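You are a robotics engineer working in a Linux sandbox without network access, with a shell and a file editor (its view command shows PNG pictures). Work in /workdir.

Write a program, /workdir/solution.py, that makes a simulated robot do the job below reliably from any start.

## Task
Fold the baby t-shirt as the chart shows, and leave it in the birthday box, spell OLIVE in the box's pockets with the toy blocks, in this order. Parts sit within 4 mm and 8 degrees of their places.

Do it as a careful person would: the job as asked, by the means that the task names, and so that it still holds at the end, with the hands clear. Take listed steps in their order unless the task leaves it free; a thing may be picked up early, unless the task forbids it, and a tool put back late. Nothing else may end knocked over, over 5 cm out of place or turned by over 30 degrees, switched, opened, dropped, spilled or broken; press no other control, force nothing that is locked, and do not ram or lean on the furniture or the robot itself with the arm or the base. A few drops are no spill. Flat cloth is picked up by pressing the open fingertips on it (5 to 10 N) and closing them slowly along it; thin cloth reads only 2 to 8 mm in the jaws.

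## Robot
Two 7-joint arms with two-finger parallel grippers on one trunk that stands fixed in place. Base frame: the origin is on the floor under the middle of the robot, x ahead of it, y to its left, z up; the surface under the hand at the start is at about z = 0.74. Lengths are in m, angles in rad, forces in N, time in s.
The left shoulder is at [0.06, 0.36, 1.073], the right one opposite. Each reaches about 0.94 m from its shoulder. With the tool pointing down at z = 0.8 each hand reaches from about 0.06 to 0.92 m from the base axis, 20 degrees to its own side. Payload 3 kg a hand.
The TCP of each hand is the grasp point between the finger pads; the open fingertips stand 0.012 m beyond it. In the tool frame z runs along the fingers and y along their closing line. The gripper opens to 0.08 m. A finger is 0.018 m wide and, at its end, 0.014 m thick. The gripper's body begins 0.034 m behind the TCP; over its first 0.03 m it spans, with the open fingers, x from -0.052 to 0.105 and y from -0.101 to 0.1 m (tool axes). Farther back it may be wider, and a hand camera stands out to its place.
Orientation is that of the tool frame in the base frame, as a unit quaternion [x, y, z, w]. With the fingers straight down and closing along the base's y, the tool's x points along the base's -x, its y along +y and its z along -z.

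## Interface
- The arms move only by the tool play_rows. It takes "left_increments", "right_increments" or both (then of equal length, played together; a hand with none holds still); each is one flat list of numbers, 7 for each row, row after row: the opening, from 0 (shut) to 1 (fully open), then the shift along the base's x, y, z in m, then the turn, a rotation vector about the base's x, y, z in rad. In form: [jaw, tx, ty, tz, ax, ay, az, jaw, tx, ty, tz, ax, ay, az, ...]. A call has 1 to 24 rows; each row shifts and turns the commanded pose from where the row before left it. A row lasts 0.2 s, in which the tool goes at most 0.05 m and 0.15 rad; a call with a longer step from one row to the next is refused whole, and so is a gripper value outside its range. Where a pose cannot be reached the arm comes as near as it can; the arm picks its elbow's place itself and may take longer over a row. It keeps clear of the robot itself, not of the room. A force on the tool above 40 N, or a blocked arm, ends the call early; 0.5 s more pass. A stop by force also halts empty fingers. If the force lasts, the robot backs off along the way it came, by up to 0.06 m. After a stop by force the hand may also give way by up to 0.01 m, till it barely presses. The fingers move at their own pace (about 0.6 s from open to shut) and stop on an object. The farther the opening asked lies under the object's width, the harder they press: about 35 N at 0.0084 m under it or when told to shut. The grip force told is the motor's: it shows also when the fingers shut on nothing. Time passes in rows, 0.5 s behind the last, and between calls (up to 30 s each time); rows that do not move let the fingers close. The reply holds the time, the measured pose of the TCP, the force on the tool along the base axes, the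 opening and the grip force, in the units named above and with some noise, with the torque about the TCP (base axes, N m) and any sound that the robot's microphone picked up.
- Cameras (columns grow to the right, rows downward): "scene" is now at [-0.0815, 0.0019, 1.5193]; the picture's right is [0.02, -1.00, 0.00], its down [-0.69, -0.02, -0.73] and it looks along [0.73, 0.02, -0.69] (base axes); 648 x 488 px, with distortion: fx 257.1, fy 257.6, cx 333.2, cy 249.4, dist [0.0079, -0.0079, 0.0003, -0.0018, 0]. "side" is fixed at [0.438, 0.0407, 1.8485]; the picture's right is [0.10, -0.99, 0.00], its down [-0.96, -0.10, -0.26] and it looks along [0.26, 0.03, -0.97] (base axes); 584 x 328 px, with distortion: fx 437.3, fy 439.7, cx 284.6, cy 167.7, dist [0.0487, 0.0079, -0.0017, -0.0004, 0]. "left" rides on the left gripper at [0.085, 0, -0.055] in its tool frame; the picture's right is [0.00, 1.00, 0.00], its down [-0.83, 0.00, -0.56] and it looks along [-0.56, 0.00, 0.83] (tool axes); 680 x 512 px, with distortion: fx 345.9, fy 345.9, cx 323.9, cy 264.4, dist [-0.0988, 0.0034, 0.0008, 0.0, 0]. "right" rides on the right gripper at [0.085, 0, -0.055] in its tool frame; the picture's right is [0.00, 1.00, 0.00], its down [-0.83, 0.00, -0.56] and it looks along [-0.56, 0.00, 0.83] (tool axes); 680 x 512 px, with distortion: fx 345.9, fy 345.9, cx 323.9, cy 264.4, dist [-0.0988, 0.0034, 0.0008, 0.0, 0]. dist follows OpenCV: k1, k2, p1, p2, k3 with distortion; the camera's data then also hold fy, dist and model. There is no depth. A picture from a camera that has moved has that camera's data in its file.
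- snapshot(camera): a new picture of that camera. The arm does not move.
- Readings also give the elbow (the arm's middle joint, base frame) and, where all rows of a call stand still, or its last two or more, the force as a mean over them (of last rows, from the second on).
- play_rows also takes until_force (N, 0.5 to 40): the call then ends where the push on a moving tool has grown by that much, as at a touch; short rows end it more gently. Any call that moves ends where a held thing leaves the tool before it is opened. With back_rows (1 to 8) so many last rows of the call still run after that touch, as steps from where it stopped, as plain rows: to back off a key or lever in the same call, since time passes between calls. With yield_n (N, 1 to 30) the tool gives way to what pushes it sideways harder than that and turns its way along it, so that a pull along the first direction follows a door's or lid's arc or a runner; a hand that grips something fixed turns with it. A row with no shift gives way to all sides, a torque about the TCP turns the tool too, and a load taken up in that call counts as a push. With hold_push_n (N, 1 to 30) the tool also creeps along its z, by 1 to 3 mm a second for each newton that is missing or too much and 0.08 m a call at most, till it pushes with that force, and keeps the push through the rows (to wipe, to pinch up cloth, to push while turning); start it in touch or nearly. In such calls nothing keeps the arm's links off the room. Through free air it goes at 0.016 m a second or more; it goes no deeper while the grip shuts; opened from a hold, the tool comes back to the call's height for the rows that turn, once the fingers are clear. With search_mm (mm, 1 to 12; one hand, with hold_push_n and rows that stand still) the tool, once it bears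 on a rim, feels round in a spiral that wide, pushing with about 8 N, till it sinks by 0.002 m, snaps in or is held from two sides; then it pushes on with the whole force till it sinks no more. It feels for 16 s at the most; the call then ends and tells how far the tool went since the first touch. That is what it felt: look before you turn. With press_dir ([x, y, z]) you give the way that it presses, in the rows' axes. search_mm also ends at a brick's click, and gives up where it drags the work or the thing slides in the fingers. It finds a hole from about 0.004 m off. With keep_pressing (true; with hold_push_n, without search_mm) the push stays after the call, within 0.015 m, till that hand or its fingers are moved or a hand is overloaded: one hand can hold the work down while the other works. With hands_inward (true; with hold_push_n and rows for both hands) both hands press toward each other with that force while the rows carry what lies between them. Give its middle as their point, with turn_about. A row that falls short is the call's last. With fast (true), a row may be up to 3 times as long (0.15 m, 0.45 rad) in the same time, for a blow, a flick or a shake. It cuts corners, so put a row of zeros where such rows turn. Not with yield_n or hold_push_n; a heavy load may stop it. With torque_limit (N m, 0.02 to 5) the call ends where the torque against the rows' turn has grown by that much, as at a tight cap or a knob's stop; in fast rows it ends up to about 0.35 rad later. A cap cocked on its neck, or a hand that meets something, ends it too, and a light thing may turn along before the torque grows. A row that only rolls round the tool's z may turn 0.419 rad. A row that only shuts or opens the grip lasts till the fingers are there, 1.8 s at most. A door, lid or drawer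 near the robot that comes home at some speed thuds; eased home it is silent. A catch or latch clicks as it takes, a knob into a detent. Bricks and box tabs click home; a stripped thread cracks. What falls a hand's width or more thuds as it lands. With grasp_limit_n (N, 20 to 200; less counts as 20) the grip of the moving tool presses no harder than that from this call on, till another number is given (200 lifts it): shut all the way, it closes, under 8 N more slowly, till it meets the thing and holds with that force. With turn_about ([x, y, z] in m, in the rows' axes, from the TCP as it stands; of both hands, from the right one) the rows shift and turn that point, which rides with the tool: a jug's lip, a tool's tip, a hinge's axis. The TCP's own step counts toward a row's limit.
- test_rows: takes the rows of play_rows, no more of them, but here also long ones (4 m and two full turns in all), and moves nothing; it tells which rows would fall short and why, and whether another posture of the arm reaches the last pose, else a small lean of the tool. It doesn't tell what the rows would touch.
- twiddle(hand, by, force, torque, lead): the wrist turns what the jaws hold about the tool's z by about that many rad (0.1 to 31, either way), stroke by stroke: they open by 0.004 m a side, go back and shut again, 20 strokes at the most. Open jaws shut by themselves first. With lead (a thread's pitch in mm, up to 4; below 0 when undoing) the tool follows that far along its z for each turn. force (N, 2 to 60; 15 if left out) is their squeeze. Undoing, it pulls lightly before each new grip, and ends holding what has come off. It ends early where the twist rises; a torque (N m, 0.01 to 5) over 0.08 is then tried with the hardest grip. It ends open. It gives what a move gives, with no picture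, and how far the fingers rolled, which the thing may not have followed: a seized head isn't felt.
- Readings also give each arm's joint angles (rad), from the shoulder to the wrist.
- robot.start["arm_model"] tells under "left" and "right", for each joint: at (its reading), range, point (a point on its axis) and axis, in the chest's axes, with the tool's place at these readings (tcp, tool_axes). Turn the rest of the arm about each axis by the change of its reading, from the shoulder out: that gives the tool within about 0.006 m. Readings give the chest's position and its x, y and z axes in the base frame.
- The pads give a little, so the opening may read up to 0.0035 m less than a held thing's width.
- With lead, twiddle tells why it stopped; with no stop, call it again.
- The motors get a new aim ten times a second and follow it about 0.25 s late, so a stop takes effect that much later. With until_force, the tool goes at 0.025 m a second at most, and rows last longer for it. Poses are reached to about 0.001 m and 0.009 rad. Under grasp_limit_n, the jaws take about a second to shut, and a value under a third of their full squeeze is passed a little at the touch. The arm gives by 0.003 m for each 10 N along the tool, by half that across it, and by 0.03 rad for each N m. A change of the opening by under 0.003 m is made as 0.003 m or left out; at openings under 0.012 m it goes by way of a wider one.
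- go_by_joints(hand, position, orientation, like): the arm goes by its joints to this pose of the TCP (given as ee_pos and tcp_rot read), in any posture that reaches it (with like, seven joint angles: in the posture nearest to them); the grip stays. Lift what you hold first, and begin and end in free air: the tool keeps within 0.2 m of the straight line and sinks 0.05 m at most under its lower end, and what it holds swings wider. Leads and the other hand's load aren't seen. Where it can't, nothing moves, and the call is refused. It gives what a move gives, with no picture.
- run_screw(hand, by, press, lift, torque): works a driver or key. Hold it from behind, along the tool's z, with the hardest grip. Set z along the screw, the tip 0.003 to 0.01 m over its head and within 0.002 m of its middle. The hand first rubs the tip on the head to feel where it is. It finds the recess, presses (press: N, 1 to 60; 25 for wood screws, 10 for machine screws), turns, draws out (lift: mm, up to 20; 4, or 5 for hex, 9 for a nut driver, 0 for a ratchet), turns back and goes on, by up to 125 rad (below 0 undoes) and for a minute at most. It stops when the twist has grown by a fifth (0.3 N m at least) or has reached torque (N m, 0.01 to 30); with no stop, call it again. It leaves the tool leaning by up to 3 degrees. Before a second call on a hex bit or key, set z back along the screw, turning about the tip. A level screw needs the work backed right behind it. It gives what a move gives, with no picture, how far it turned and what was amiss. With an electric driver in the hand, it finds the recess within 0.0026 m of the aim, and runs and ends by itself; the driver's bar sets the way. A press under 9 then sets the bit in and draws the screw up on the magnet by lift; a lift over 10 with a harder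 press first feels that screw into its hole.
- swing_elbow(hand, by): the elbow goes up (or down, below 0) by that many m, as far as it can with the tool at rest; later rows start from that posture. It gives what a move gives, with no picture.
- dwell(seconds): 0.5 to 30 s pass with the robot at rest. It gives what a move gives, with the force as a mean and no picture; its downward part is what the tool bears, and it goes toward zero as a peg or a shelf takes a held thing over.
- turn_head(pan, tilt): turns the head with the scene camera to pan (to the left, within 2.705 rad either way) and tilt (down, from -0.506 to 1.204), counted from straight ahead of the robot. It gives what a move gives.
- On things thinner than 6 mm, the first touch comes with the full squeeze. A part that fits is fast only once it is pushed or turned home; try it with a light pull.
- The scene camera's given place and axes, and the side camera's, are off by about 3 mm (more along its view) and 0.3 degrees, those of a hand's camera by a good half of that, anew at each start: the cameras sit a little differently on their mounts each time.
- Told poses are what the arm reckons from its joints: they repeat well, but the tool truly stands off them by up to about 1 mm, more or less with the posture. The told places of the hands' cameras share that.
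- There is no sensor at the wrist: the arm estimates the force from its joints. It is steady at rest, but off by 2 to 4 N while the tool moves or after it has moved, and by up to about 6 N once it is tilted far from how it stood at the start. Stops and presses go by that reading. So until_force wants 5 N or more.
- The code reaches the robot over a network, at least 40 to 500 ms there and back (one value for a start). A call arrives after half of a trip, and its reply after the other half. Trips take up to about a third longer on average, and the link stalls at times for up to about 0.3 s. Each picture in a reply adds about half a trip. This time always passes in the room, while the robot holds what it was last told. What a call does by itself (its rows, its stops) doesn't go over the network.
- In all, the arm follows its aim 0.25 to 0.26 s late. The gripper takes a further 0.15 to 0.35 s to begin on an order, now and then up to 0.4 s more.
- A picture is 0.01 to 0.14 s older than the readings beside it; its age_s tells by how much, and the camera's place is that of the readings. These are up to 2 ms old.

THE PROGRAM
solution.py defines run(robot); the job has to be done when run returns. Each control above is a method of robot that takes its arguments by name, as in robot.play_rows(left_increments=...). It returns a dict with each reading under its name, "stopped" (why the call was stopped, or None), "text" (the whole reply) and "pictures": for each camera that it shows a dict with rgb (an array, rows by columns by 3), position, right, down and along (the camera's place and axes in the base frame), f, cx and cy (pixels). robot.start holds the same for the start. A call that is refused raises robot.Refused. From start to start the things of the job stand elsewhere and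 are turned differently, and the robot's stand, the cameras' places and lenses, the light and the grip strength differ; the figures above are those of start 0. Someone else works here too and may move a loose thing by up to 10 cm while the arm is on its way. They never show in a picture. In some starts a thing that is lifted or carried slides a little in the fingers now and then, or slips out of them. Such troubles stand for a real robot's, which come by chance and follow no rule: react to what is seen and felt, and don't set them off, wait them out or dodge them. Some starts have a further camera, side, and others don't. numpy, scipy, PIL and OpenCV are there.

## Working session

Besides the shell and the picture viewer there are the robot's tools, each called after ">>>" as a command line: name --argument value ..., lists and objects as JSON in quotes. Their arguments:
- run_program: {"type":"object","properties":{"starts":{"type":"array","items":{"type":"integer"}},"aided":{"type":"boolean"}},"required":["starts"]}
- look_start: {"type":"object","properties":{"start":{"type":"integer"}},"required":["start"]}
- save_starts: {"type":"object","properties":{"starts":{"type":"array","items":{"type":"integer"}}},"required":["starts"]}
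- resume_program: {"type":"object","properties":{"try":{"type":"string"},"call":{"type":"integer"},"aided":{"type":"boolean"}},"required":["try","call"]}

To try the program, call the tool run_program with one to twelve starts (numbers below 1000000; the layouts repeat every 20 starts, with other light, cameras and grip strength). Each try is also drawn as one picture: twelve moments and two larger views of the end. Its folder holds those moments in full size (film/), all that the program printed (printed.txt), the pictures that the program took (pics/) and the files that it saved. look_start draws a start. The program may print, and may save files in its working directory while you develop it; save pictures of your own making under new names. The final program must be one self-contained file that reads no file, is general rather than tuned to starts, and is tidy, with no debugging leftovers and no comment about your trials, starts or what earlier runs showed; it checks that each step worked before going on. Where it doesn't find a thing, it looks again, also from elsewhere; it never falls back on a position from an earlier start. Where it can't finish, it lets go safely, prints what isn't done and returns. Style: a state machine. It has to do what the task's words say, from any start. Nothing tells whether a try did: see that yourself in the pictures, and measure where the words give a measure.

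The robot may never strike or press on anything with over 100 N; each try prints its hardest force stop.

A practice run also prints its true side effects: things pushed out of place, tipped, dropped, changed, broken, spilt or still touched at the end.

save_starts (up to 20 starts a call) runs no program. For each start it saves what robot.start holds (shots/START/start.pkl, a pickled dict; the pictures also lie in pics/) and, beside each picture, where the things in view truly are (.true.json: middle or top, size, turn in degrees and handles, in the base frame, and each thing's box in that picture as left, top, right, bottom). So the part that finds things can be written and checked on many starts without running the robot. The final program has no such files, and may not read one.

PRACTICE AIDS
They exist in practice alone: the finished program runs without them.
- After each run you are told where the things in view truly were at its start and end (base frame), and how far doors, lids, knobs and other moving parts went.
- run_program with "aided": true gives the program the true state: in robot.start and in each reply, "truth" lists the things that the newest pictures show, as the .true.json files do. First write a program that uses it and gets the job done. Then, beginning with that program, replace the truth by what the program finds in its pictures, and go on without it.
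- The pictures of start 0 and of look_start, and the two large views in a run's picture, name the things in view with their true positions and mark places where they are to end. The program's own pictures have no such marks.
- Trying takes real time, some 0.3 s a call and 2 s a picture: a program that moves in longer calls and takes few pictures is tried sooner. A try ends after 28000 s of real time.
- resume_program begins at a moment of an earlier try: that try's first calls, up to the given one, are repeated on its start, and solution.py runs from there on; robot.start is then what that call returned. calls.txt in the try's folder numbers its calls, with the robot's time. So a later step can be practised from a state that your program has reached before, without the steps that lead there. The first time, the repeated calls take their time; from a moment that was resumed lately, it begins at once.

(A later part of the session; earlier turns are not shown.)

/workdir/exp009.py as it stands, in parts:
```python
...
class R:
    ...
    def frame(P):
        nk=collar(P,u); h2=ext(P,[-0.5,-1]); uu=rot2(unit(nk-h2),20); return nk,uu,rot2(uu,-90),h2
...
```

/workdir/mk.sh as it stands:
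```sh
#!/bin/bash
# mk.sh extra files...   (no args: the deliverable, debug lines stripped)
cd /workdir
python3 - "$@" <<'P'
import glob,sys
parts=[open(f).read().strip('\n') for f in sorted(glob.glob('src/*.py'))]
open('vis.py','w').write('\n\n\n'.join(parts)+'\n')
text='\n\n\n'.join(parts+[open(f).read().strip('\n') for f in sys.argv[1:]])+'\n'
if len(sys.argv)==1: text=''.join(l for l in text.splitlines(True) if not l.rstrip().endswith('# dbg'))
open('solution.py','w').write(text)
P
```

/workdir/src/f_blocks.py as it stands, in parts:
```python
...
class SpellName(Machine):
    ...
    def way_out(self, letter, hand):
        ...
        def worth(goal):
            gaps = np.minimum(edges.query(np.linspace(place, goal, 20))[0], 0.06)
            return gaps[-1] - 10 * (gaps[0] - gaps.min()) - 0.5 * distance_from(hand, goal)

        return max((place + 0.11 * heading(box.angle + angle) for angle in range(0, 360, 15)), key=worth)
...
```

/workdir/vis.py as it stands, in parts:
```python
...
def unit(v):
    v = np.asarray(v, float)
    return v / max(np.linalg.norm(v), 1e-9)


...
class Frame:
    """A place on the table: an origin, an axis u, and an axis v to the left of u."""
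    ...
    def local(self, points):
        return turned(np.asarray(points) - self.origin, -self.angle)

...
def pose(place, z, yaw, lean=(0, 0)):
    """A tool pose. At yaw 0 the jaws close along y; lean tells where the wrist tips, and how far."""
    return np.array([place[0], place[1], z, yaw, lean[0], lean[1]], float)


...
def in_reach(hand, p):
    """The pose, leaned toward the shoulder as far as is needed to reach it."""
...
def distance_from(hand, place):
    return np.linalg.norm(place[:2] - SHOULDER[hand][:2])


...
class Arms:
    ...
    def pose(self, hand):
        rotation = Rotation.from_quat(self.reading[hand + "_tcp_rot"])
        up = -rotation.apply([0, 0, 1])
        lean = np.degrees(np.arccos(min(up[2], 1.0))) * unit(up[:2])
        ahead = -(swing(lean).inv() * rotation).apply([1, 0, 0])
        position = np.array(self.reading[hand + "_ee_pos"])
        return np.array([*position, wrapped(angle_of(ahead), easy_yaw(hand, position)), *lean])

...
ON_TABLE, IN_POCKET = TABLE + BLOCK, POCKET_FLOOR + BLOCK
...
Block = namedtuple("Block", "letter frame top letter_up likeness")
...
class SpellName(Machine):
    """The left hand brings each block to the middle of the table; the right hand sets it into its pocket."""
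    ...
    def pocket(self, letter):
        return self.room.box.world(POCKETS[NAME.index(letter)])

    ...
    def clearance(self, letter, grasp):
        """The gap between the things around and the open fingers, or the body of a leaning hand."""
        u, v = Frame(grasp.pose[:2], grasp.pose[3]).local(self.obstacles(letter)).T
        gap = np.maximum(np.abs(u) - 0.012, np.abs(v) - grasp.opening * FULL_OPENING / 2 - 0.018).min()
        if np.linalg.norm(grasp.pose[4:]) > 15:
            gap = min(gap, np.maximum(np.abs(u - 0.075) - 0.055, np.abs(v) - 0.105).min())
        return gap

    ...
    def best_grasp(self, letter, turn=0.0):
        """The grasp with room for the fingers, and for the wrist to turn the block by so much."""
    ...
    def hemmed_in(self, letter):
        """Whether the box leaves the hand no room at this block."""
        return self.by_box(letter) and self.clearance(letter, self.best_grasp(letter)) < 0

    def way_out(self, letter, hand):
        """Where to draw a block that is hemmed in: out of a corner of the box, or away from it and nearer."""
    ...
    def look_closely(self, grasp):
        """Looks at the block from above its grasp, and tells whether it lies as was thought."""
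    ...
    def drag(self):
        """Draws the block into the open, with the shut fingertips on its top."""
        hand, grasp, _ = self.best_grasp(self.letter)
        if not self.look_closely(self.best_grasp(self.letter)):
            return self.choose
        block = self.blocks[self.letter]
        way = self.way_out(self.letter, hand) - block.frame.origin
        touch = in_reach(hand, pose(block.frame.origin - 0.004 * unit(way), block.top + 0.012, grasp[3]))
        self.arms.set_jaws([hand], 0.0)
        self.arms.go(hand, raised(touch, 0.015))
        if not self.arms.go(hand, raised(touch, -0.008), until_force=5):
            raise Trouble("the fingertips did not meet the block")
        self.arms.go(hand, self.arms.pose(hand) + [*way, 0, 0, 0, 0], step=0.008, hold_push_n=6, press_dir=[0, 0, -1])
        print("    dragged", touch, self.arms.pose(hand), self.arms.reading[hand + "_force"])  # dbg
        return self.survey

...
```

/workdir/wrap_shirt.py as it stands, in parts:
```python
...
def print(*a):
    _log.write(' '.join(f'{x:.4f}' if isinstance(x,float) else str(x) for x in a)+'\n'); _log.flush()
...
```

```bash
cd /workdir; python3 - <<'E'
def sub(f,a,b):
    s=open(f).read(); assert s.count(a)==1,(f,a,s.count(a)); open(f,'w').write(s.replace(a,b))
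f='src/f_blocks.py'
sub(f,'''        hand, grasp, _ = self.best_grasp(self.letter)
        if not self.look_closely(self.best_grasp(self.letter)):
            return self.choose
        block = self.blocks[self.letter]
        way = self.way_out(self.letter, hand) - block.frame.origin
        touch = in_reach(hand, pose(block.frame.origin - 0.004 * unit(way), block.top + 0.012, grasp[3]))
''','''        grasp = self.best_grasp(self.letter)
        if not self.look_closely(grasp):
            return self.choose
        hand, block = grasp.hand, self.blocks[self.letter]
        way = self.way_out(self.letter, hand) - block.frame.origin
        touch = in_reach(hand, pose(block.frame.origin - 0.004 * unit(way), block.top + 0.012, grasp.pose[3]))
''')
E
./mk.sh; cat t17.py | head -40; cat t18.py | head -40; grep -h "slid" runs/041*/log.txt | awk '{printf "%s/%s ",$2,$3}'; echo
cat > t35.py <<'E'
from vis import *
class R: pass
room=R(); room.box=Frame((0.841,-0.3),0); room.edge=0.52
def case(place,angle,top,seated=''):
    j=SpellName(None,room)
    for n in seated: j.blocks[n]=Block(n,Frame(j.pocket(n),0),IN_POCKET,True,0.9)
    j.blocks['E']=Block('E',Frame(place,angle),top,False,0.9)
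    try:
        g=j.best_grasp('E'); h=j.hemmed_in('E')
        print(place,angle,top,seated,g.hand,g.pose.round(3),round(g.opening,2),'clear %.3f'%j.clearance('E',g),'HEMMED' if h else '',j.way_out('E',g.hand).round(3) if h else '')
        if h and seated!='x':
            case(tuple(j.way_out('E',g.hand).round(3)),angle,top,seated) if not getattr(case,'d',0) and not setattr(case,'d',1) else None
            case.d=0
    except Trouble as t: print(place,t)
np.set_printoptions(suppress=True,linewidth=200)
case((0.749,-0.197),27,0.779,'OL')
case((0.792,-0.195),0,0.779,'OL')
case((0.788,-0.2),20,0.779,'OL')
case((0.788,-0.3),40,0.779,'OL')
case((0.805,-0.143),0,ON_TABLE,'O')
case((0.79,-0.147),35,ON_TABLE,'O')
case((0.833,-0.107),37,ON_TABLE,'O')
case((0.861,-0.15),20,ON_TABLE,'O')
case((0.9,-0.25),20,ON_TABLE,'O')
case((0.9,-0.33),0,ON_TABLE,'OLI')
case((0.93,-0.3),0,ON_TABLE,'OLI')
case((0.86,-0.455),0,ON_TABLE,'OLIV')
case((0.85,-0.35),30,0.804,'OLI')
case((0.841,-0.348),0,IN_POCKET,'OLI')
E
python3 t35.py
```

```text
import o,numpy as np,vis as S,cv2
box=S.Frame((0.841,-0.3),0); d='runs/039_start33/pics/'; ims=[]
np.set_printoptions(precision=3,suppress=True)
for f in ['293_left','295_right','297_left','301_left','308_left','312_left','316_left','318_right','320_left']:
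    p=o.load(d+f+'.png'); v=S.TopView(p,S.ON_TABLE,(0.75,p['position'][1]),(0.24,0.34),0.002)
    pk=S.colour_peaks(v,'I'); print(f,p['position'],'peaks',pk.tolist() if 0 else np.round(pk,2).tolist())
    print('   found',[(np.round(b.frame.origin,3).tolist(),round(b.top,3),b.letter_up,round(b.likeness,2)) for b in S.find_blocks(p,'I',(0.75,p['position'][1]),(0.24,0.34),box)])
    c=np.array([0.719,0.533])
    for k in range(4):
        fr=S.Frame(c,124+90*k); 
        if (p['position'][:2]-c)@fr.u>0.03 and abs(p['position'][1]-0.533)<0.34:
            b=S.refine_side(p,S.match_side(p,fr.world([0.016,0]),fr.angle,S.ON_TABLE,'I',8)); print('   side',fr.angle,round(b.likeness,2),b.frame.origin,np.round(S.ground_colour(p,S.side_face(b.frame,b.top)),2))
    u,w=S.project(p,np.array([*c,0.756])).astype(int)
    if 40<u<640 and 40<w<470: ims.append(o.lab(cv2.resize(cv2.convertScaleAbs(p['rgb'][w-40:w+40,u-40:u+40,::-1],alpha=2),None,fx=3,fy=3),f))
o.mont(ims,6)
import o,numpy as np,sys,time,importlib.util,re
import vis as N
sp=importlib.util.spec_from_file_location('old','solution_039.py'); O=importlib.util.module_from_spec(sp); sp.loader.exec_module(O)
for d in o.runs('039'):
    k=int(d.split('start')[-1])
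    if str(k) not in sys.argv[1].split(','): continue
    fs=o.pics(d); snaps=[l.split() for l in open(d+'/calls.txt') if 'snapshot' in l]; T=[float(re.match(r'(\d+) s',l)[1]) for l in open(d+'/printed.txt') if 'survey' in l][0]
    box=N.Frame((0.841,-0.3-0.2*(k%20==9)),0); n=0; t0=time.time()
    for f,s in zip(fs,snaps):
        p=o.load(f)
        if float(s[1])<T or p['position'][2]<1.05 or n>5: continue
        n+=1
        for L in 'OLIVE':
            a=(p,L,(0.75,p['position'][1]),(0.24,0.34),box); new=[b for b in N.find_blocks(*a) if N.within_reach(b)]; old=O.find_blocks(*a)
            ex=[b for b in new if all(N.gap_between(b,c)>0.025 for c in old)]
            if ex: print(k,f[-13:],L,[(np.round(b.frame.origin,3).tolist(),round(b.top,3),bool(b.letter_up),round(b.likeness,2)) for b in ex[:2]])
    print(k,n,round(time.time()-t0))
0.8737/-0.0020 0.8234/0.0010 0.8919/0.0010 0.7637/0.0020 0.8306/0.0000 0.8765/-0.0010 0.7703/0.0010 0.7802/-0.0010 0.7985/-0.0010 0.7536/-0.0010 0.8768/-0.0010 0.8737/0.0000 
(0.749, -0.197) 27 0.779 OL right [ 0.749 -0.197  0.772 90.     0.     0.   ] 0.71 clear 0.011  
(0.792, -0.195) 0 0.779 OL right [ 0.792 -0.195  0.774 90.     0.     0.   ] 0.56 clear -0.011 HEMMED [ 0.792 -0.23 ]
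(np.float64(0.792), np.float64(-0.23)) 0 0.779 OL right [ 0.792 -0.23   0.774  0.     0.     0.   ] 0.56 clear 0.006  
(0.788, -0.2) 20 0.779 OL right [ 0.788 -0.2    0.772 90.     0.     0.   ] 0.69 clear -0.011 HEMMED [ 0.788 -0.235]
(np.float64(0.788), np.float64(-0.235)) 20 0.779 OL right [ 0.788 -0.235  0.772  0.     0.     0.   ] 0.69 clear 0.010  
(0.788, -0.3) 40 0.779 OL right [ 0.788 -0.3    0.772  0.     0.     0.   ] 0.74 clear 0.010  
(0.805, -0.143) 0 0.772 O right [ 0.805 -0.143  0.767 90.     0.     0.   ] 0.56 clear 0.019  
(0.79, -0.147) 35 0.772 O right [ 0.79  -0.147  0.765 90.     0.     0.   ] 0.73 clear 0.015  
(0.833, -0.107) 37 0.772 O right [  0.833  -0.107   0.765 198.123  -7.603  -2.488] 0.68 clear 0.016  
(0.861, -0.15) 20 0.772 O right [  0.861  -0.15    0.765 194.691 -12.575  -3.297] 0.61 clear -0.011 HEMMED [ 0.755 -0.122]
(np.float64(0.755), np.float64(-0.122)) 20 0.772 O right [  0.755  -0.122   0.767 110.      0.      0.   ] 0.56 clear 0.022  
(0.9, -0.25) 20 0.772 O right [  0.9    -0.25    0.765 187.461 -20.326  -2.662] 0.65 clear -0.050 HEMMED [ 0.928 -0.356]
(np.float64(0.928), np.float64(-0.356)) 20 0.772 O right [  0.928  -0.356   0.765 180.264 -31.5    -0.145] 0.69 clear -0.035 HEMMED [ 0.928 -0.466]
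(0.9, -0.33) 0 0.772 OLI right [  0.9    -0.33    0.765 182.045 -17.489  -0.625] 0.59 clear -0.054 HEMMED [ 0.928 -0.436]
(np.float64(0.928), np.float64(-0.436)) 0 0.772 OLI right [  0.928  -0.436   0.765 174.996 -33.87    2.966] 0.61 clear -0.054 HEMMED [ 0.9   -0.542]
(0.93, -0.3) 0 0.772 OLI right [  0.93   -0.3     0.765 183.945 -34.418  -2.374] 0.6 clear -0.055 HEMMED [ 0.93 -0.41]
(np.float64(0.93), np.float64(-0.41)) 0 0.772 OLI right [  0.93   -0.41    0.765 176.711 -33.944   1.951] 0.6 clear -0.053 HEMMED [ 0.93 -0.3 ]
(0.86, -0.455) 0 0.772 OLIV right [  0.86   -0.455   0.765 173.228  -5.462   0.649] 0.62 clear -0.010 HEMMED [ 0.754 -0.483]
(np.float64(0.754), np.float64(-0.483)) 0 0.772 OLIV right [ 0.754 -0.483  0.767 90.     0.     0.   ] 0.56 clear 0.045  
(0.85, -0.35) 30 0.804 OLI right [  0.85   -0.35    0.799 120.      0.      0.   ] 0.56 clear 0.014  
(0.841, -0.348) 0 0.794 OLI right [ 0.841 -0.348  0.789 90.     0.     0.   ] 0.56 clear 0.020  
```

```bash
cd /workdir; python3 - <<'E'
def sub(f,a,b):
    s=open(f).read(); assert s.count(a)==1,(f,a,s.count(a)); open(f,'w').write(s.replace(a,b))
sub('src/f_blocks.py','''            return gaps[-1] - 10 * (gaps[0] - gaps.min()) - 0.5 * distance_from(hand, goal)
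''','''            aside = abs(box.local(goal)[1])
            return gaps[-1] - 10 * (gaps[0] - gaps.min()) - 0.5 * distance_from(hand, goal) + 0.2 * aside
''')
E
./mk.sh; python3 t35.py | grep HEMMED | cut -c1-170
sed -e "s/solution_039/solution_040/; s/o.runs('039')/o.runs('040')/; s/n>5/n>1/" t18.py > t36.py
(OMP_NUM_THREADS=1 timeout 100 python3 t36.py 41,43,46,48,52,55 > /tmp/a.txt &) ; OMP_NUM_THREADS=1 timeout 100 python3 t36.py 42,45,47,51,53,109; sleep 2; cat /tmp/a.txt
```

```text
(0.792, -0.195) 0 0.779 OL right [ 0.792 -0.195  0.774 90.     0.     0.   ] 0.56 clear -0.011 HEMMED [ 0.792 -0.23 ]
(0.788, -0.2) 20 0.779 OL right [ 0.788 -0.2    0.772 90.     0.     0.   ] 0.69 clear -0.011 HEMMED [ 0.788 -0.235]
(0.861, -0.15) 20 0.772 O right [  0.861  -0.15    0.765 194.691 -12.575  -3.297] 0.61 clear -0.011 HEMMED [ 0.766 -0.095]
(0.9, -0.25) 20 0.772 O right [  0.9    -0.25    0.765 187.461 -20.326  -2.662] 0.65 clear -0.050 HEMMED [ 0.928 -0.144]
(np.float64(0.928), np.float64(-0.144)) 20 0.772 O right [  0.912  -0.148   0.765 193.974 -39.787  -9.901] 0.61 clear -0.055 HEMMED [ 0.873 -0.049]
(0.9, -0.33) 0 0.772 OLI right [  0.9    -0.33    0.765 182.045 -17.489  -0.625] 0.59 clear -0.054 HEMMED [ 0.928 -0.436]
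(np.float64(0.928), np.float64(-0.436)) 0 0.772 OLI right [  0.928  -0.436   0.765 174.996 -33.87    2.966] 0.61 clear -0.054 HEMMED [ 0.9   -0.542]
(0.93, -0.3) 0 0.772 OLI right [  0.93   -0.3     0.765 183.945 -34.418  -2.374] 0.6 clear -0.055 HEMMED [ 0.93 -0.41]
(np.float64(0.93), np.float64(-0.41)) 0 0.772 OLI right [  0.93   -0.41    0.765 176.711 -33.944   1.951] 0.6 clear -0.053 HEMMED [ 0.93 -0.52]
(0.86, -0.455) 0 0.772 OLIV right [  0.86   -0.455   0.765 173.228  -5.462   0.649] 0.62 clear -0.010 HEMMED [ 0.754 -0.483]
42 2 8
45 2 11
47 2 15
51 2 12
53 2 13
109 2 14
41 2 13
43 2 9
46 2 12
48 2 14
52 2 14
55 2 12
```

```bash
cd /workdir; timeout 200 python3 fake4.py "[1]" | tail -8; awk 'length>120' solution.py; python3 -m pyflakes solution.py 2>&1 | head; grep -n "dbg\|far_grasp" solution.py
```

```text
290 s: choose
290 s: fetch
303 s: choose
303 s: insert
318 s: choose
318 s: survey
    The packet is 15.0 cm wide and 18.0 cm long.
Done.
python3.13: No module named pyflakes
```

```bash
cd /workdir; ./mk.sh; cp solution.py solution_043.py; rm -rf src_043; cp -r src src_043; python3 - <<'E'
import ast,re
s=open('solution.py').read(); t=ast.parse(s)
names=[n.name for n in ast.walk(t) if isinstance(n,(ast.FunctionDef,ast.ClassDef))]+[x.id for n in t.body if isinstance(n,ast.Assign) for x in ast.walk(n.targets[0]) if isinstance(x,ast.Name)]
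print([n for n in names if len(re.findall(r'\b'+n+r'\b',s))<2], len(s.splitlines()))
E
grep -n "open(\|import " solution.py
```

```text
[] 1745
7:from collections import Counter, namedtuple
8:from itertools import permutations, product
10:import cv2
11:import numpy as np
12:from scipy.optimize import least_squares, minimize
13:from scipy.spatial import cKDTree
14:from scipy.spatial.transform import Rotation
```

>>> run_program --starts '[54,56,57,58,59,60,62,64,68,70,75,129]' --aided false

```text
start 54: the program ran to its end; ended at 442 s after 257 calls; force stops 0; side effects: none; picture: runs/043_start54/film.png
truly, at the start (base frame, m): birthday box top [0.69, -0.3, 0.744], turned -90.0 degrees; baby t-shirt middle [0.769, 0.098, 0.761], its own corners (two of the hem, then the upper outer ends) [[0.739, 0.003, 0.742], [0.78, 0.033, 0.762], [0.884, 0.055, 0.743], [0.702, 0.172, 0.741]], the middle of its top edge [0.86, 0.1, 0.748], 27% lying open; red toy block middle [0.847, 0.318, 0.756], turned -80.0 degrees; orange toy block middle [0.6, 0.423, 0.756], turned -100.0 degrees; green toy block middle [0.943, 0.39, 0.756], turned -99.0 degrees; blue toy block middle [0.792, 0.353, 0.756], turned -72.0 degrees; purple toy block middle [0.713, 0.449, 0.756], turned -136.0 degrees
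truly, at the end (base frame, m): birthday box top [0.69, -0.3, 0.744], turned -90.0 degrees; baby t-shirt middle [0.693, -0.324, 0.755], its own corners (two of the hem, then the upper outer ends) [[0.693, -0.24, 0.753], [0.722, -0.241, 0.756], [0.651, -0.324, 0.753], [0.745, -0.312, 0.757]], the middle of its top edge [0.701, -0.23, 0.753], 27% lying open; red toy block middle [0.841, -0.203, 0.779], turned -90.0 degrees; orange toy block middle [0.841, -0.251, 0.779], turned -90.0 degrees; green toy block middle [0.842, -0.3, 0.779], turned -90.0 degrees; blue toy block middle [0.841, -0.349, 0.779], turned -90.0 degrees; purple toy block middle [0.84, -0.397, 0.779], turned -90.0 degrees; birthday box middle [0.725, -0.3, 0.757], turned -90.0 degrees
0 s: open_heap
34 s: spread
44 s: turn_shirt
63 s: spread
72 s: turn_shirt
91 s: spread
110 s: draw_in
120 s: draw_in
134 s: check_strip
137 s: turn_strip
147 s: turn_strip
165 s: turn_packet
185 s: turn_packet
213 s: smooth
232 s: check
    The packet is 14.6 cm wide and 18.1 cm long.
237 s: survey
246 s: choose
246 s: fetch
265 s: choose
265 s: insert
286 s: choose
286 s: fetch
302 s: choose
302 s: insert
323 s: choose
323 s: fetch
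340 s: choose
340 s: fetch
355 s: choose
355 s: insert
363 s: choose
363 s: insert
379 s: choose
379 s: insert
395 s: choose
395 s: fetch
413 s: choose
413 s: insert
434 s: choose
434 s: survey
    The packet is 14.6 cm wide and 18.1 cm long.
Done.

start 56: the program ran to its end; ended at 501 s after 264 calls; force stops 0; side effects: none; picture: runs/043_start56/film.png
truly, at the start (base frame, m): birthday box top [0.69, -0.3, 0.744], turned -90.0 degrees; baby t-shirt middle [0.769, 0.098, 0.761], its own corners (two of the hem, then the upper outer ends) [[0.739, 0.003, 0.742], [0.78, 0.033, 0.762], [0.884, 0.055, 0.743], [0.702, 0.172, 0.741]], the middle of its top edge [0.86, 0.1, 0.748], 27% lying open; red toy block middle [0.746, 0.296, 0.756], turned -58.0 degrees; orange toy block middle [0.57, 0.31, 0.756], turned -121.0 degrees; green toy block middle [0.828, 0.392, 0.756], turned -59.0 degrees; blue toy block middle [0.761, 0.48, 0.756], turned -51.0 degrees; purple toy block middle [0.672, 0.362, 0.756], turned -140.0 degrees
truly, at the end (base frame, m): birthday box top [0.69, -0.3, 0.744], turned -90.0 degrees; baby t-shirt middle [0.694, -0.309, 0.756], its own corners (two of the hem, then the upper outer ends) [[0.678, -0.227, 0.754], [0.721, -0.232, 0.753], [0.652, -0.307, 0.753], [0.722, -0.297, 0.756]], the middle of its top edge [0.696, -0.22, 0.746], 28% lying open; red toy block middle [0.842, -0.202, 0.779], turned -90.0 degrees; orange toy block middle [0.842, -0.251, 0.779], turned -90.0 degrees; green toy block middle [0.842, -0.299, 0.779], turned -91.0 degrees; blue toy block middle [0.842, -0.349, 0.779], turned -90.0 degrees; purple toy block middle [0.842, -0.397, 0.779], turned -90.0 degrees; birthday box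 middle [0.725, -0.3, 0.757], turned -90.0 degrees
0 s: open_heap
31 s: spread
42 s: turn_shirt
67 s: spread
78 s: turn_shirt
110 s: spread
131 s: draw_in
143 s: draw_in
164 s: check_strip
166 s: turn_strip
176 s: turn_strip
196 s: turn_packet
219 s: turn_packet
240 s: smooth
262 s: check
    The packet is 15.0 cm wide and 18.1 cm long.
267 s: survey
279 s: choose
279 s: fetch
298 s: choose
298 s: insert
322 s: choose
322 s: fetch
326 s: choose
326 s: fetch
342 s: choose
342 s: insert
366 s: choose
366 s: fetch
386 s: choose
386 s: insert
408 s: choose
408 s: fetch
426 s: choose
426 s: insert
448 s: choose
448 s: fetch
466 s: choose
466 s: insert
489 s: choose
489 s: survey
    The packet is 15.0 cm wide and 18.1 cm long.
Done.

start 57: the program ran to its end; ended at 494 s after 262 calls; force stops 0; side effects: none; picture: runs/043_start57/film.png
truly, at the start (base frame, m): birthday box top [0.69, -0.3, 0.744], turned -90.0 degrees; baby t-shirt middle [0.769, 0.097, 0.761], its own corners (two of the hem, then the upper outer ends) [[0.739, 0.002, 0.742], [0.781, 0.033, 0.762], [0.884, 0.055, 0.743], [0.702, 0.171, 0.741]], the middle of its top edge [0.86, 0.099, 0.748], 27% lying open; red toy block middle [0.736, 0.359, 0.756], turned -87.0 degrees; orange toy block middle [0.591, 0.4, 0.756], turned -131.0 degrees; green toy block middle [0.861, 0.381, 0.756], turned -83.0 degrees; blue toy block middle [0.765, 0.474, 0.756], turned -43.0 degrees; purple toy block middle [0.673, 0.341, 0.756], turned -102.0 degrees
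truly, at the end (base frame, m): birthday box top [0.69, -0.3, 0.744], turned -90.0 degrees; baby t-shirt middle [0.685, -0.313, 0.756], its own corners (two of the hem, then the upper outer ends) [[0.676, -0.237, 0.76], [0.693, -0.231, 0.756], [0.654, -0.316, 0.756], [0.726, -0.298, 0.758]], the middle of its top edge [0.675, -0.226, 0.758], 27% lying open; red toy block middle [0.841, -0.202, 0.779], turned -90.0 degrees; orange toy block middle [0.841, -0.25, 0.779], turned -90.0 degrees; green toy block middle [0.84, -0.3, 0.779], turned -90.0 degrees; blue toy block middle [0.841, -0.349, 0.779], turned -91.0 degrees; purple toy block middle [0.84, -0.397, 0.779], turned -90.0 degrees; birthday box middle [0.725, -0.3, 0.757], turned -90.0 degrees
0 s: open_heap
37 s: spread
48 s: turn_shirt
87 s: spread
98 s: turn_shirt
128 s: spread
149 s: draw_in
160 s: draw_in
175 s: check_strip
177 s: turn_strip
187 s: turn_strip
207 s: turn_packet
228 s: turn_packet
246 s: smooth
266 s: check
277 s: check
    The packet is 15.2 cm wide and 17.8 cm long.
280 s: survey
291 s: choose
291 s: fetch
308 s: choose
308 s: insert
328 s: choose
328 s: fetch
347 s: choose
347 s: insert
367 s: choose
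367 s: fetch
386 s: choose
386 s: insert
409 s: choose
409 s: fetch
426 s: choose
426 s: insert
447 s: choose
447 s: fetch
464 s: choose
464 s: insert
484 s: choose
484 s: survey
    The packet is 15.2 cm wide and 17.8 cm long.
Done.

start 58: the program ran to its end; ended at 701 s after 322 calls; force stops 0; side effects: none; picture: runs/043_start58/film.png
truly, at the start (base frame, m): birthday box top [0.69, -0.3, 0.744], turned -90.0 degrees; baby t-shirt middle [0.769, 0.097, 0.761], its own corners (two of the hem, then the upper outer ends) [[0.739, 0.002, 0.742], [0.781, 0.033, 0.762], [0.884, 0.055, 0.743], [0.702, 0.171, 0.741]], the middle of its top edge [0.86, 0.099, 0.748], 27% lying open; red toy block middle [0.805, 0.309, 0.756], turned -81.0 degrees; orange toy block middle [0.735, 0.358, 0.756], turned -121.0 degrees; green toy block middle [0.866, 0.415, 0.756], turned -95.0 degrees; blue toy block middle [0.637, 0.357, 0.756], turned -6.0 degrees; purple toy block middle [0.776, 0.416, 0.756], turned -77.0 degrees
truly, at the end (base frame, m): birthday box top [0.69, -0.3, 0.744], turned -90.0 degrees; baby t-shirt middle [0.689, -0.309, 0.756], its own corners (two of the hem, then the upper outer ends) [[0.669, -0.231, 0.75], [0.716, -0.235, 0.753], [0.637, -0.298, 0.756], [0.716, -0.29, 0.757]], the middle of its top edge [0.681, -0.216, 0.746], 28% lying open; red toy block middle [0.84, -0.202, 0.779], turned -91.0 degrees; orange toy block middle [0.84, -0.251, 0.779], turned -90.0 degrees; green toy block middle [0.841, -0.301, 0.779], turned -90.0 degrees; blue toy block middle [0.841, -0.349, 0.779], turned -90.0 degrees; purple toy block middle [0.841, -0.398, 0.779], turned -90.0 degrees; birthday box middle [0.725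, -0.3, 0.757], turned -90.0 degrees
0 s: open_heap
31 s: spread
43 s: turn_shirt
64 s: spread
76 s: turn_shirt
102 s: spread
123 s: draw_in
134 s: draw_in
150 s: check_strip
    Folding anew: the strip is not as wide as it should be.
152 s: turn_shirt
171 s: spread
182 s: turn_shirt
207 s: spread
219 s: turn_shirt
240 s: spread
252 s: turn_shirt
272 s: spread
288 s: draw_in
302 s: draw_in
324 s: check_strip
326 s: turn_strip
338 s: turn_strip
360 s: turn_packet
382 s: turn_packet
402 s: smooth
426 s: check
    The packet is 14.7 cm wide and 18.5 cm long.
432 s: survey
445 s: choose
445 s: fetch
467 s: choose
467 s: insert
494 s: choose
494 s: fetch
517 s: choose
517 s: insert
545 s: choose
545 s: fetch
569 s: choose
569 s: insert
598 s: choose
598 s: fetch
620 s: choose
620 s: insert
644 s: choose
644 s: fetch
664 s: choose
664 s: insert
688 s: choose
688 s: survey
    The packet is 14.6 cm wide and 18.5 cm long.
Done.

start 59: the program ran to its end; ended at 609 s after 333 calls; force stops 0; side effects: none; picture: runs/043_start59/film.png
truly, at the start (base frame, m): birthday box top [0.69, -0.3, 0.744], turned -90.0 degrees; baby t-shirt middle [0.769, 0.097, 0.761], its own corners (two of the hem, then the upper outer ends) [[0.739, 0.002, 0.742], [0.781, 0.033, 0.762], [0.884, 0.055, 0.743], [0.702, 0.171, 0.741]], the middle of its top edge [0.86, 0.099, 0.748], 27% lying open; red toy block middle [0.704, 0.292, 0.756], turned -53.0 degrees; orange toy block middle [0.563, 0.425, 0.756], turned -131.0 degrees; green toy block middle [0.84, 0.346, 0.756], turned -81.0 degrees; blue toy block middle [0.866, 0.417, 0.756], turned -20.0 degrees; purple toy block middle [0.77, 0.412, 0.756], turned -68.0 degrees; birthday box middle [0.725, -0.3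, 0.757], turned -90.0 degrees
truly, at the end (base frame, m): birthday box top [0.69, -0.3, 0.744], turned -90.0 degrees; baby t-shirt middle [0.692, -0.314, 0.756], its own corners (two of the hem, then the upper outer ends) [[0.674, -0.224, 0.746], [0.724, -0.236, 0.755], [0.662, -0.316, 0.753], [0.707, -0.307, 0.753]], the middle of its top edge [0.679, -0.222, 0.75], 28% lying open; red toy block middle [0.841, -0.203, 0.779], turned -90.0 degrees; orange toy block middle [0.842, -0.251, 0.779], turned -90.0 degrees; green toy block middle [0.842, -0.301, 0.779], turned -90.0 degrees; blue toy block middle [0.842, -0.349, 0.779], turned -90.0 degrees; purple toy block middle [0.842, -0.398, 0.779], turned -90.0 degrees; birthday box middle [0.725, -0.3, 0.757], turned -90.0 degrees
0 s: open_heap
19 s: spread
31 s: turn_shirt
50 s: spread
60 s: turn_shirt
82 s: spread
96 s: draw_in
106 s: draw_in
124 s: check_strip
    Folding anew: the strip is not as wide as it should be.
126 s: turn_shirt
146 s: spread
158 s: turn_shirt
176 s: spread
186 s: turn_shirt
204 s: spread
214 s: turn_shirt
231 s: spread
255 s: draw_in
264 s: draw_in
277 s: check_strip
279 s: turn_strip
288 s: turn_strip
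308 s: turn_packet
328 s: turn_packet
346 s: smooth
366 s: check
376 s: check
386 s: check
    The packet is 14.8 cm wide and 18.2 cm long.
389 s: survey
400 s: choose
400 s: fetch
417 s: choose
417 s: insert
438 s: choose
438 s: fetch
456 s: choose
456 s: insert
480 s: choose
480 s: fetch
497 s: choose
497 s: insert
518 s: choose
518 s: fetch
538 s: choose
538 s: insert
564 s: choose
564 s: fetch
581 s: choose
581 s: insert
600 s: choose
600 s: survey
    The packet is 14.9 cm wide and 18.2 cm long.
Done.

start 60: the program ran to its end; ended at 438 s after 257 calls; force stops 0; side effects: none; picture: runs/043_start60/film.png
truly, at the start (base frame, m): birthday box top [0.69, -0.3, 0.744], turned -90.0 degrees; baby t-shirt middle [0.769, 0.098, 0.761], its own corners (two of the hem, then the upper outer ends) [[0.739, 0.003, 0.742], [0.78, 0.033, 0.762], [0.884, 0.055, 0.743], [0.702, 0.172, 0.741]], the middle of its top edge [0.86, 0.1, 0.748], 27% lying open; red toy block middle [0.803, 0.412, 0.756], turned -82.0 degrees; orange toy block middle [0.664, 0.36, 0.756], turned -122.0 degrees; green toy block middle [0.767, 0.355, 0.756], turned -94.0 degrees; blue toy block middle [0.732, 0.478, 0.756], turned -71.0 degrees; purple toy block middle [0.638, 0.447, 0.756], turned -115.0 degrees
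truly, at the end (base frame, m): birthday box top [0.69, -0.3, 0.744], turned -90.0 degrees; baby t-shirt middle [0.683, -0.313, 0.755], its own corners (two of the hem, then the upper outer ends) [[0.671, -0.232, 0.754], [0.715, -0.226, 0.755], [0.636, -0.313, 0.754], [0.711, -0.31, 0.757]], the middle of its top edge [0.677, -0.221, 0.751], 27% lying open; red toy block middle [0.842, -0.203, 0.779], turned -90.0 degrees; orange toy block middle [0.842, -0.251, 0.779], turned -91.0 degrees; green toy block middle [0.842, -0.3, 0.779], turned -90.0 degrees; blue toy block middle [0.842, -0.348, 0.779], turned -90.0 degrees; purple toy block middle [0.841, -0.398, 0.779], turned -90.0 degrees; birthday box middle [0.725, -0.3, 0.757], turned -90.0 degrees
0 s: open_heap
25 s: spread
36 s: turn_shirt
56 s: spread
66 s: turn_shirt
89 s: spread
105 s: draw_in
114 s: draw_in
132 s: check_strip
135 s: turn_strip
145 s: turn_strip
165 s: turn_packet
186 s: turn_packet
212 s: smooth
231 s: check
    The packet is 14.4 cm wide and 18.5 cm long.
236 s: survey
245 s: choose
245 s: fetch
262 s: choose
262 s: insert
280 s: choose
280 s: fetch
296 s: choose
296 s: insert
316 s: choose
316 s: fetch
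335 s: choose
335 s: insert
354 s: choose
354 s: fetch
371 s: choose
371 s: insert
392 s: choose
392 s: fetch
410 s: choose
410 s: insert
429 s: choose
429 s: survey
    The packet is 14.3 cm wide and 18.6 cm long.
Done.

start 62: the program ran to its end; ended at 484 s after 254 calls; force stops 0; side effects: none; picture: runs/043_start62/film.png
truly, at the start (base frame, m): birthday box top [0.69, -0.3, 0.744], turned -90.0 degrees; baby t-shirt middle [0.769, 0.097, 0.761], its own corners (two of the hem, then the upper outer ends) [[0.739, 0.002, 0.742], [0.781, 0.033, 0.762], [0.884, 0.055, 0.743], [0.702, 0.171, 0.741]], the middle of its top edge [0.86, 0.099, 0.748], 27% lying open; red toy block middle [0.852, 0.311, 0.756], turned -55.0 degrees; orange toy block middle [0.735, 0.345, 0.756], turned -96.0 degrees; green toy block middle [0.903, 0.421, 0.756], turned -66.0 degrees; blue toy block middle [0.823, 0.408, 0.756], turned -44.0 degrees; purple toy block middle [0.628, 0.421, 0.756], turned -77.0 degrees; birthday box middle [0.725, -0.3, 0.757], turned -90.0 degrees
truly, at the end (base frame, m): birthday box top [0.69, -0.3, 0.744], turned -90.0 degrees; baby t-shirt middle [0.694, -0.31, 0.756], its own corners (two of the hem, then the upper outer ends) [[0.691, -0.23, 0.752], [0.734, -0.228, 0.753], [0.652, -0.309, 0.754], [0.724, -0.307, 0.757]], the middle of its top edge [0.697, -0.222, 0.749], 27% lying open; red toy block middle [0.84, -0.203, 0.779], turned -90.0 degrees; orange toy block middle [0.841, -0.251, 0.779], turned -91.0 degrees; green toy block middle [0.84, -0.301, 0.779], turned -90.0 degrees; blue toy block middle [0.842, -0.349, 0.779], turned -90.0 degrees; purple toy block middle [0.841, -0.398, 0.779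], turned -90.0 degrees; birthday box middle [0.725, -0.3, 0.757], turned -90.0 degrees
0 s: open_heap
25 s: spread
37 s: turn_shirt
61 s: spread
75 s: turn_shirt
93 s: spread
108 s: draw_in
118 s: draw_in
137 s: check_strip
139 s: turn_strip
150 s: turn_strip
171 s: turn_packet
194 s: turn_packet
212 s: smooth
234 s: check
    The packet is 15.1 cm wide and 18.0 cm long.
240 s: survey
253 s: choose
253 s: fetch
276 s: choose
276 s: insert
284 s: choose
284 s: insert
304 s: choose
304 s: fetch
324 s: choose
324 s: insert
346 s: choose
346 s: fetch
366 s: choose
366 s: fetch
385 s: choose
385 s: insert
411 s: choose
411 s: insert
431 s: choose
431 s: fetch
449 s: choose
449 s: insert
472 s: choose
472 s: survey
    The packet is 15.2 cm wide and 18.0 cm long.
Done.

start 64: the program ran to its end; ended at 518 s after 267 calls; force stops 0; side effects: none; picture: runs/043_start64/film.png
truly, at the start (base frame, m): birthday box top [0.69, -0.3, 0.744], turned -90.0 degrees; baby t-shirt middle [0.769, 0.097, 0.761], its own corners (two of the hem, then the upper outer ends) [[0.739, 0.002, 0.742], [0.781, 0.033, 0.762], [0.884, 0.055, 0.743], [0.702, 0.171, 0.741]], the middle of its top edge [0.86, 0.099, 0.748], 27% lying open; red toy block middle [0.719, 0.331, 0.756], turned -79.0 degrees; orange toy block middle [0.581, 0.294, 0.756], turned -93.0 degrees; green toy block middle [0.908, 0.329, 0.756], turned -85.0 degrees; blue toy block middle [0.604, 0.453, 0.756], turned -32.0 degrees; purple toy block middle [0.747, 0.459, 0.756], turned -68.0 degrees
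truly, at the end (base frame, m): birthday box top [0.69, -0.3, 0.744], turned -90.0 degrees; baby t-shirt middle [0.684, -0.314, 0.755], its own corners (two of the hem, then the upper outer ends) [[0.657, -0.233, 0.754], [0.705, -0.218, 0.757], [0.638, -0.316, 0.756], [0.717, -0.297, 0.757]], the middle of its top edge [0.683, -0.228, 0.758], 27% lying open; red toy block middle [0.841, -0.202, 0.779], turned -91.0 degrees; orange toy block middle [0.841, -0.251, 0.779], turned -90.0 degrees; green toy block middle [0.841, -0.3, 0.779], turned -90.0 degrees; blue toy block middle [0.84, -0.349, 0.779], turned -90.0 degrees; purple toy block middle [0.841, -0.398, 0.779], turned -89.0 degrees; birthday box middle [0.725, -0.3, 0.757], turned -90.0 degrees
0 s: open_heap
24 s: spread
36 s: turn_shirt
62 s: spread
75 s: turn_shirt
103 s: spread
117 s: draw_in
128 s: draw_in
157 s: check_strip
160 s: turn_strip
171 s: turn_strip
193 s: turn_packet
216 s: turn_packet
239 s: smooth
262 s: check
274 s: check
    The packet is 15.0 cm wide and 17.6 cm long.
278 s: survey
289 s: choose
289 s: fetch
309 s: choose
309 s: insert
332 s: choose
332 s: fetch
352 s: choose
352 s: insert
375 s: choose
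375 s: fetch
396 s: choose
396 s: insert
420 s: choose
420 s: fetch
439 s: choose
439 s: insert
462 s: choose
462 s: fetch
481 s: choose
481 s: insert
506 s: choose
506 s: survey
    The packet is 15.0 cm wide and 17.5 cm long.
Done.

start 68: the program ran to its end; ended at 665 s after 366 calls; force stops 0; side effects: none; picture: runs/043_start68/film.png
truly, at the start (base frame, m): birthday box top [0.69, -0.3, 0.744], turned -90.0 degrees; baby t-shirt middle [0.769, 0.097, 0.761], its own corners (two of the hem, then the upper outer ends) [[0.739, 0.002, 0.742], [0.781, 0.033, 0.762], [0.884, 0.055, 0.743], [0.702, 0.171, 0.741]], the middle of its top edge [0.86, 0.099, 0.748], 27% lying open; red toy block middle [0.715, 0.296, 0.756], turned -51.0 degrees; orange toy block middle [0.708, 0.357, 0.756], turned -93.0 degrees; green toy block middle [0.867, 0.342, 0.756], turned -102.0 degrees; blue toy block middle [0.857, 0.442, 0.756], turned -43.0 degrees; purple toy block middle [0.79, 0.461, 0.756], turned -96.0 degrees; birthday box middle [0.725, -0.3, 0.757], turned -90.0 degrees
truly, at the end (base frame, m): birthday box top [0.69, -0.3, 0.744], turned -90.0 degrees; baby t-shirt middle [0.697, -0.312, 0.755], its own corners (two of the hem, then the upper outer ends) [[0.678, -0.22, 0.753], [0.73, -0.229, 0.756], [0.653, -0.308, 0.754], [0.739, -0.31, 0.758]], the middle of its top edge [0.701, -0.22, 0.753], 27% lying open; red toy block middle [0.84, -0.203, 0.779], turned -90.0 degrees; orange toy block middle [0.73, 0.432, 0.756], turned 68.0 degrees; green toy block middle [0.867, 0.342, 0.756], turned -102.0 degrees; blue toy block middle [0.857, 0.442, 0.756], turned -43.0 degrees; purple toy block middle [0.79, 0.461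, 0.756], turned -96.0 degrees; birthday box middle [0.725, -0.3, 0.757], turned -90.0 degrees
0 s: open_heap
25 s: spread
35 s: turn_shirt
58 s: spread
69 s: turn_shirt
87 s: spread
101 s: draw_in
112 s: draw_in
127 s: check_strip
130 s: turn_strip
140 s: turn_strip
161 s: turn_packet
180 s: turn_packet
197 s: smooth
217 s: check
    The packet is 14.9 cm wide and 17.9 cm long.
221 s: survey
232 s: choose
232 s: fetch
249 s: choose
249 s: insert
    stopped in row 6 (right hand): the held thing left the tool; the commanded pose is now the measured one
266 s: survey
276 s: choose
276 s: insert
294 s: choose
294 s: fetch
    stopped in row 2 (left hand): the held thing left the tool; the commanded pose is now the measured one
307 s: survey
329 s: choose
329 s: fetch
    the L is no longer where it was
335 s: survey
354 s: choose
354 s: fetch
358 s: choose
358 s: fetch
    the L is no longer where it was
361 s: survey
381 s: choose
381 s: fetch
    the L is no longer where it was
387 s: survey
407 s: choose
407 s: fetch
    the L is no longer where it was
414 s: survey
434 s: choose
434 s: fetch
    the L is no longer where it was
440 s: survey
461 s: choose
461 s: fetch
    the L is no longer where it was
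467 s: survey
489 s: choose
489 s: fetch
    the L is no longer where it was
496 s: survey
517 s: choose
517 s: fetch
520 s: choose
520 s: fetch
    the L is no longer where it was
524 s: survey
546 s: choose
546 s: fetch
    the L is no longer where it was
553 s: survey
572 s: choose
572 s: fetch
576 s: choose
576 s: fetch
    the L is no longer where it was
579 s: survey
601 s: choose
601 s: fetch
    the L is no longer where it was
609 s: survey
630 s: choose
630 s: fetch
    the L is no longer where it was
636 s: survey
658 s: choose
658 s: fetch
    the L is no longer where it was
Giving up: Trouble('too many tries; the last step was fetch')
Not done: the L is not in its pocket; the I is not in its pocket; the V is not in its pocket; the E is not in its pocket.

start 70: the program ran to its end; ended at 473 s after 267 calls; force stops 0; side effects: none; picture: runs/043_start70/film.png
truly, at the start (base frame, m): birthday box top [0.69, -0.3, 0.744], turned -90.0 degrees; baby t-shirt middle [0.769, 0.097, 0.761], its own corners (two of the hem, then the upper outer ends) [[0.739, 0.002, 0.742], [0.781, 0.033, 0.762], [0.884, 0.055, 0.743], [0.702, 0.171, 0.741]], the middle of its top edge [0.86, 0.099, 0.748], 27% lying open; red toy block middle [0.785, 0.329, 0.756], turned -59.0 degrees; orange toy block middle [0.661, 0.353, 0.756], turned -101.0 degrees; green toy block middle [0.944, 0.369, 0.756], turned -50.0 degrees; blue toy block middle [0.599, 0.433, 0.756], turned -4.0 degrees; purple toy block middle [0.726, 0.413, 0.756], turned -114.0 degrees; birthday box middle [0.725, -0.3, 0.757], turned -90.0 degrees
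truly, at the end (base frame, m): birthday box top [0.69, -0.3, 0.744], turned -90.0 degrees; baby t-shirt middle [0.691, -0.319, 0.756], its own corners (two of the hem, then the upper outer ends) [[0.679, -0.236, 0.75], [0.721, -0.237, 0.754], [0.645, -0.317, 0.753], [0.72, -0.308, 0.757]], the middle of its top edge [0.697, -0.226, 0.747], 27% lying open; red toy block middle [0.841, -0.203, 0.779], turned -90.0 degrees; orange toy block middle [0.84, -0.251, 0.779], turned -90.0 degrees; green toy block middle [0.84, -0.301, 0.779], turned -91.0 degrees; blue toy block middle [0.841, -0.349, 0.779], turned -90.0 degrees; purple toy block middle [0.84, -0.398, 0.779], turned -90.0 degrees; birthday box middle [0.725, -0.3, 0.757], turned -90.0 degrees
0 s: open_heap
26 s: spread
38 s: turn_shirt
59 s: spread
70 s: turn_shirt
90 s: spread
109 s: draw_in
119 s: draw_in
132 s: check_strip
134 s: turn_strip
144 s: turn_strip
164 s: turn_packet
185 s: turn_packet
204 s: smooth
225 s: check
    The packet is 14.7 cm wide and 18.0 cm long.
230 s: survey
241 s: choose
241 s: fetch
259 s: choose
259 s: insert
    the jaws did not shut on a block
274 s: survey
284 s: choose
284 s: insert
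305 s: choose
305 s: fetch
323 s: choose
323 s: insert
343 s: choose
343 s: fetch
362 s: choose
362 s: insert
370 s: choose
370 s: insert
385 s: choose
385 s: fetch
404 s: choose
404 s: insert
425 s: choose
425 s: fetch
442 s: choose
442 s: insert
464 s: choose
464 s: survey
    The packet is 14.7 cm wide and 18.1 cm long.
Done.

start 75: the program ran to its end; ended at 598 s after 323 calls; force stops 0; side effects: none; picture: runs/043_start75/film.png
truly, at the start (base frame, m): birthday box top [0.69, -0.3, 0.744], turned -90.0 degrees; baby t-shirt middle [0.769, 0.098, 0.761], its own corners (two of the hem, then the upper outer ends) [[0.739, 0.003, 0.742], [0.78, 0.033, 0.762], [0.884, 0.055, 0.743], [0.702, 0.172, 0.741]], the middle of its top edge [0.86, 0.1, 0.748], 27% lying open; red toy block middle [0.84, 0.306, 0.756], turned -45.0 degrees; orange toy block middle [0.59, 0.451, 0.756], turned -92.0 degrees; green toy block middle [0.906, 0.368, 0.756], turned -52.0 degrees; blue toy block middle [0.686, 0.298, 0.756], turned -66.0 degrees; purple toy block middle [0.738, 0.445, 0.756], turned -100.0 degrees
truly, at the end (base frame, m): birthday box top [0.69, -0.3, 0.744], turned -90.0 degrees; baby t-shirt middle [0.689, -0.313, 0.756], its own corners (two of the hem, then the upper outer ends) [[0.677, -0.234, 0.753], [0.718, -0.233, 0.753], [0.654, -0.319, 0.753], [0.724, -0.305, 0.758]], the middle of its top edge [0.691, -0.219, 0.746], 27% lying open; red toy block middle [0.841, -0.201, 0.779], turned -91.0 degrees; orange toy block middle [0.842, -0.25, 0.779], turned -91.0 degrees; green toy block middle [0.841, -0.3, 0.779], turned -90.0 degrees; blue toy block middle [0.842, -0.349, 0.779], turned -90.0 degrees; purple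 toy block middle [0.841, -0.397, 0.779], turned -90.0 degrees; birthday box middle [0.725, -0.3, 0.757], turned -90.0 degrees
0 s: open_heap
34 s: spread
44 s: turn_shirt
67 s: spread
78 s: turn_shirt
101 s: spread
115 s: draw_in
124 s: draw_in
142 s: check_strip
    Folding anew: the collar is not in the middle.
145 s: turn_shirt
162 s: spread
165 s: turn_shirt
184 s: spread
193 s: turn_shirt
213 s: spread
221 s: turn_shirt
241 s: spread
262 s: draw_in
272 s: draw_in
290 s: check_strip
292 s: turn_strip
301 s: turn_strip
320 s: turn_packet
339 s: turn_packet
356 s: smooth
375 s: check
    The packet is 14.7 cm wide and 18.2 cm long.
380 s: survey
391 s: choose
391 s: fetch
407 s: choose
407 s: insert
413 s: choose
413 s: insert
415 s: choose
415 s: insert
432 s: choose
432 s: fetch
449 s: choose
449 s: insert
469 s: choose
469 s: fetch
488 s: choose
488 s: insert
496 s: choose
496 s: insert
512 s: choose
512 s: fetch
529 s: choose
529 s: insert
551 s: choose
551 s: fetch
569 s: choose
569 s: insert
589 s: choose
589 s: survey
    The packet is 14.6 cm wide and 18.2 cm long.
Done.

start 129: the program ran to its end; ended at 415 s after 232 calls; force stops 0; side effects: none; picture: runs/043_start129/film.png
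truly, at the start (base frame, m): birthday box top [0.69, -0.5, 0.744], turned -90.0 degrees; baby t-shirt middle [0.769, -0.103, 0.761], its own corners (two of the hem, then the upper outer ends) [[0.739, -0.198, 0.742], [0.78, -0.167, 0.762], [0.884, -0.145, 0.743], [0.702, -0.029, 0.741]], the middle of its top edge [0.86, -0.101, 0.748], 27% lying open; red toy block middle [0.75, 0.15, 0.756], turned -89.0 degrees; orange toy block middle [0.593, 0.129, 0.756], turned -155.0 degrees; green toy block middle [0.827, 0.268, 0.756], turned -83.0 degrees; blue toy block middle [0.693, 0.092, 0.756], turned -37.0 degrees; purple toy block middle [0.675, 0.244, 0.756], turned -118.0 degrees
truly, at the end (base frame, m): birthday box top [0.689, -0.5, 0.744], turned -90.0 degrees; baby t-shirt middle [0.688, -0.513, 0.756], its own corners (two of the hem, then the upper outer ends) [[0.675, -0.436, 0.753], [0.717, -0.428, 0.753], [0.642, -0.52, 0.754], [0.689, -0.512, 0.754]], the middle of its top edge [0.689, -0.422, 0.749], 27% lying open; red toy block middle [0.841, -0.403, 0.779], turned -91.0 degrees; orange toy block middle [0.841, -0.451, 0.779], turned -90.0 degrees; green toy block middle [0.84, -0.5, 0.779], turned -91.0 degrees; blue toy block middle [0.84, -0.549, 0.779], turned -90.0 degrees; purple toy block middle [0.84, -0.598, 0.779], turned -89.0 degrees; birthday box middle [0.724, -0.5, 0.757], turned -90.0 degrees
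0 s: open_heap
32 s: spread
43 s: turn_shirt
63 s: spread
74 s: turn_shirt
97 s: spread
112 s: draw_in
121 s: draw_in
134 s: check_strip
137 s: turn_strip
147 s: turn_strip
172 s: turn_packet
188 s: turn_packet
206 s: smooth
227 s: check
    The packet is 14.6 cm wide and 18.2 cm long.
232 s: survey
244 s: choose
244 s: fetch
262 s: choose
262 s: insert
283 s: choose
283 s: insert
303 s: choose
303 s: fetch
321 s: choose
321 s: insert
344 s: choose
344 s: insert
364 s: choose
364 s: fetch
382 s: choose
382 s: insert
405 s: choose
405 s: survey
    The packet is 14.7 cm wide and 18.1 cm long.
Done.
```

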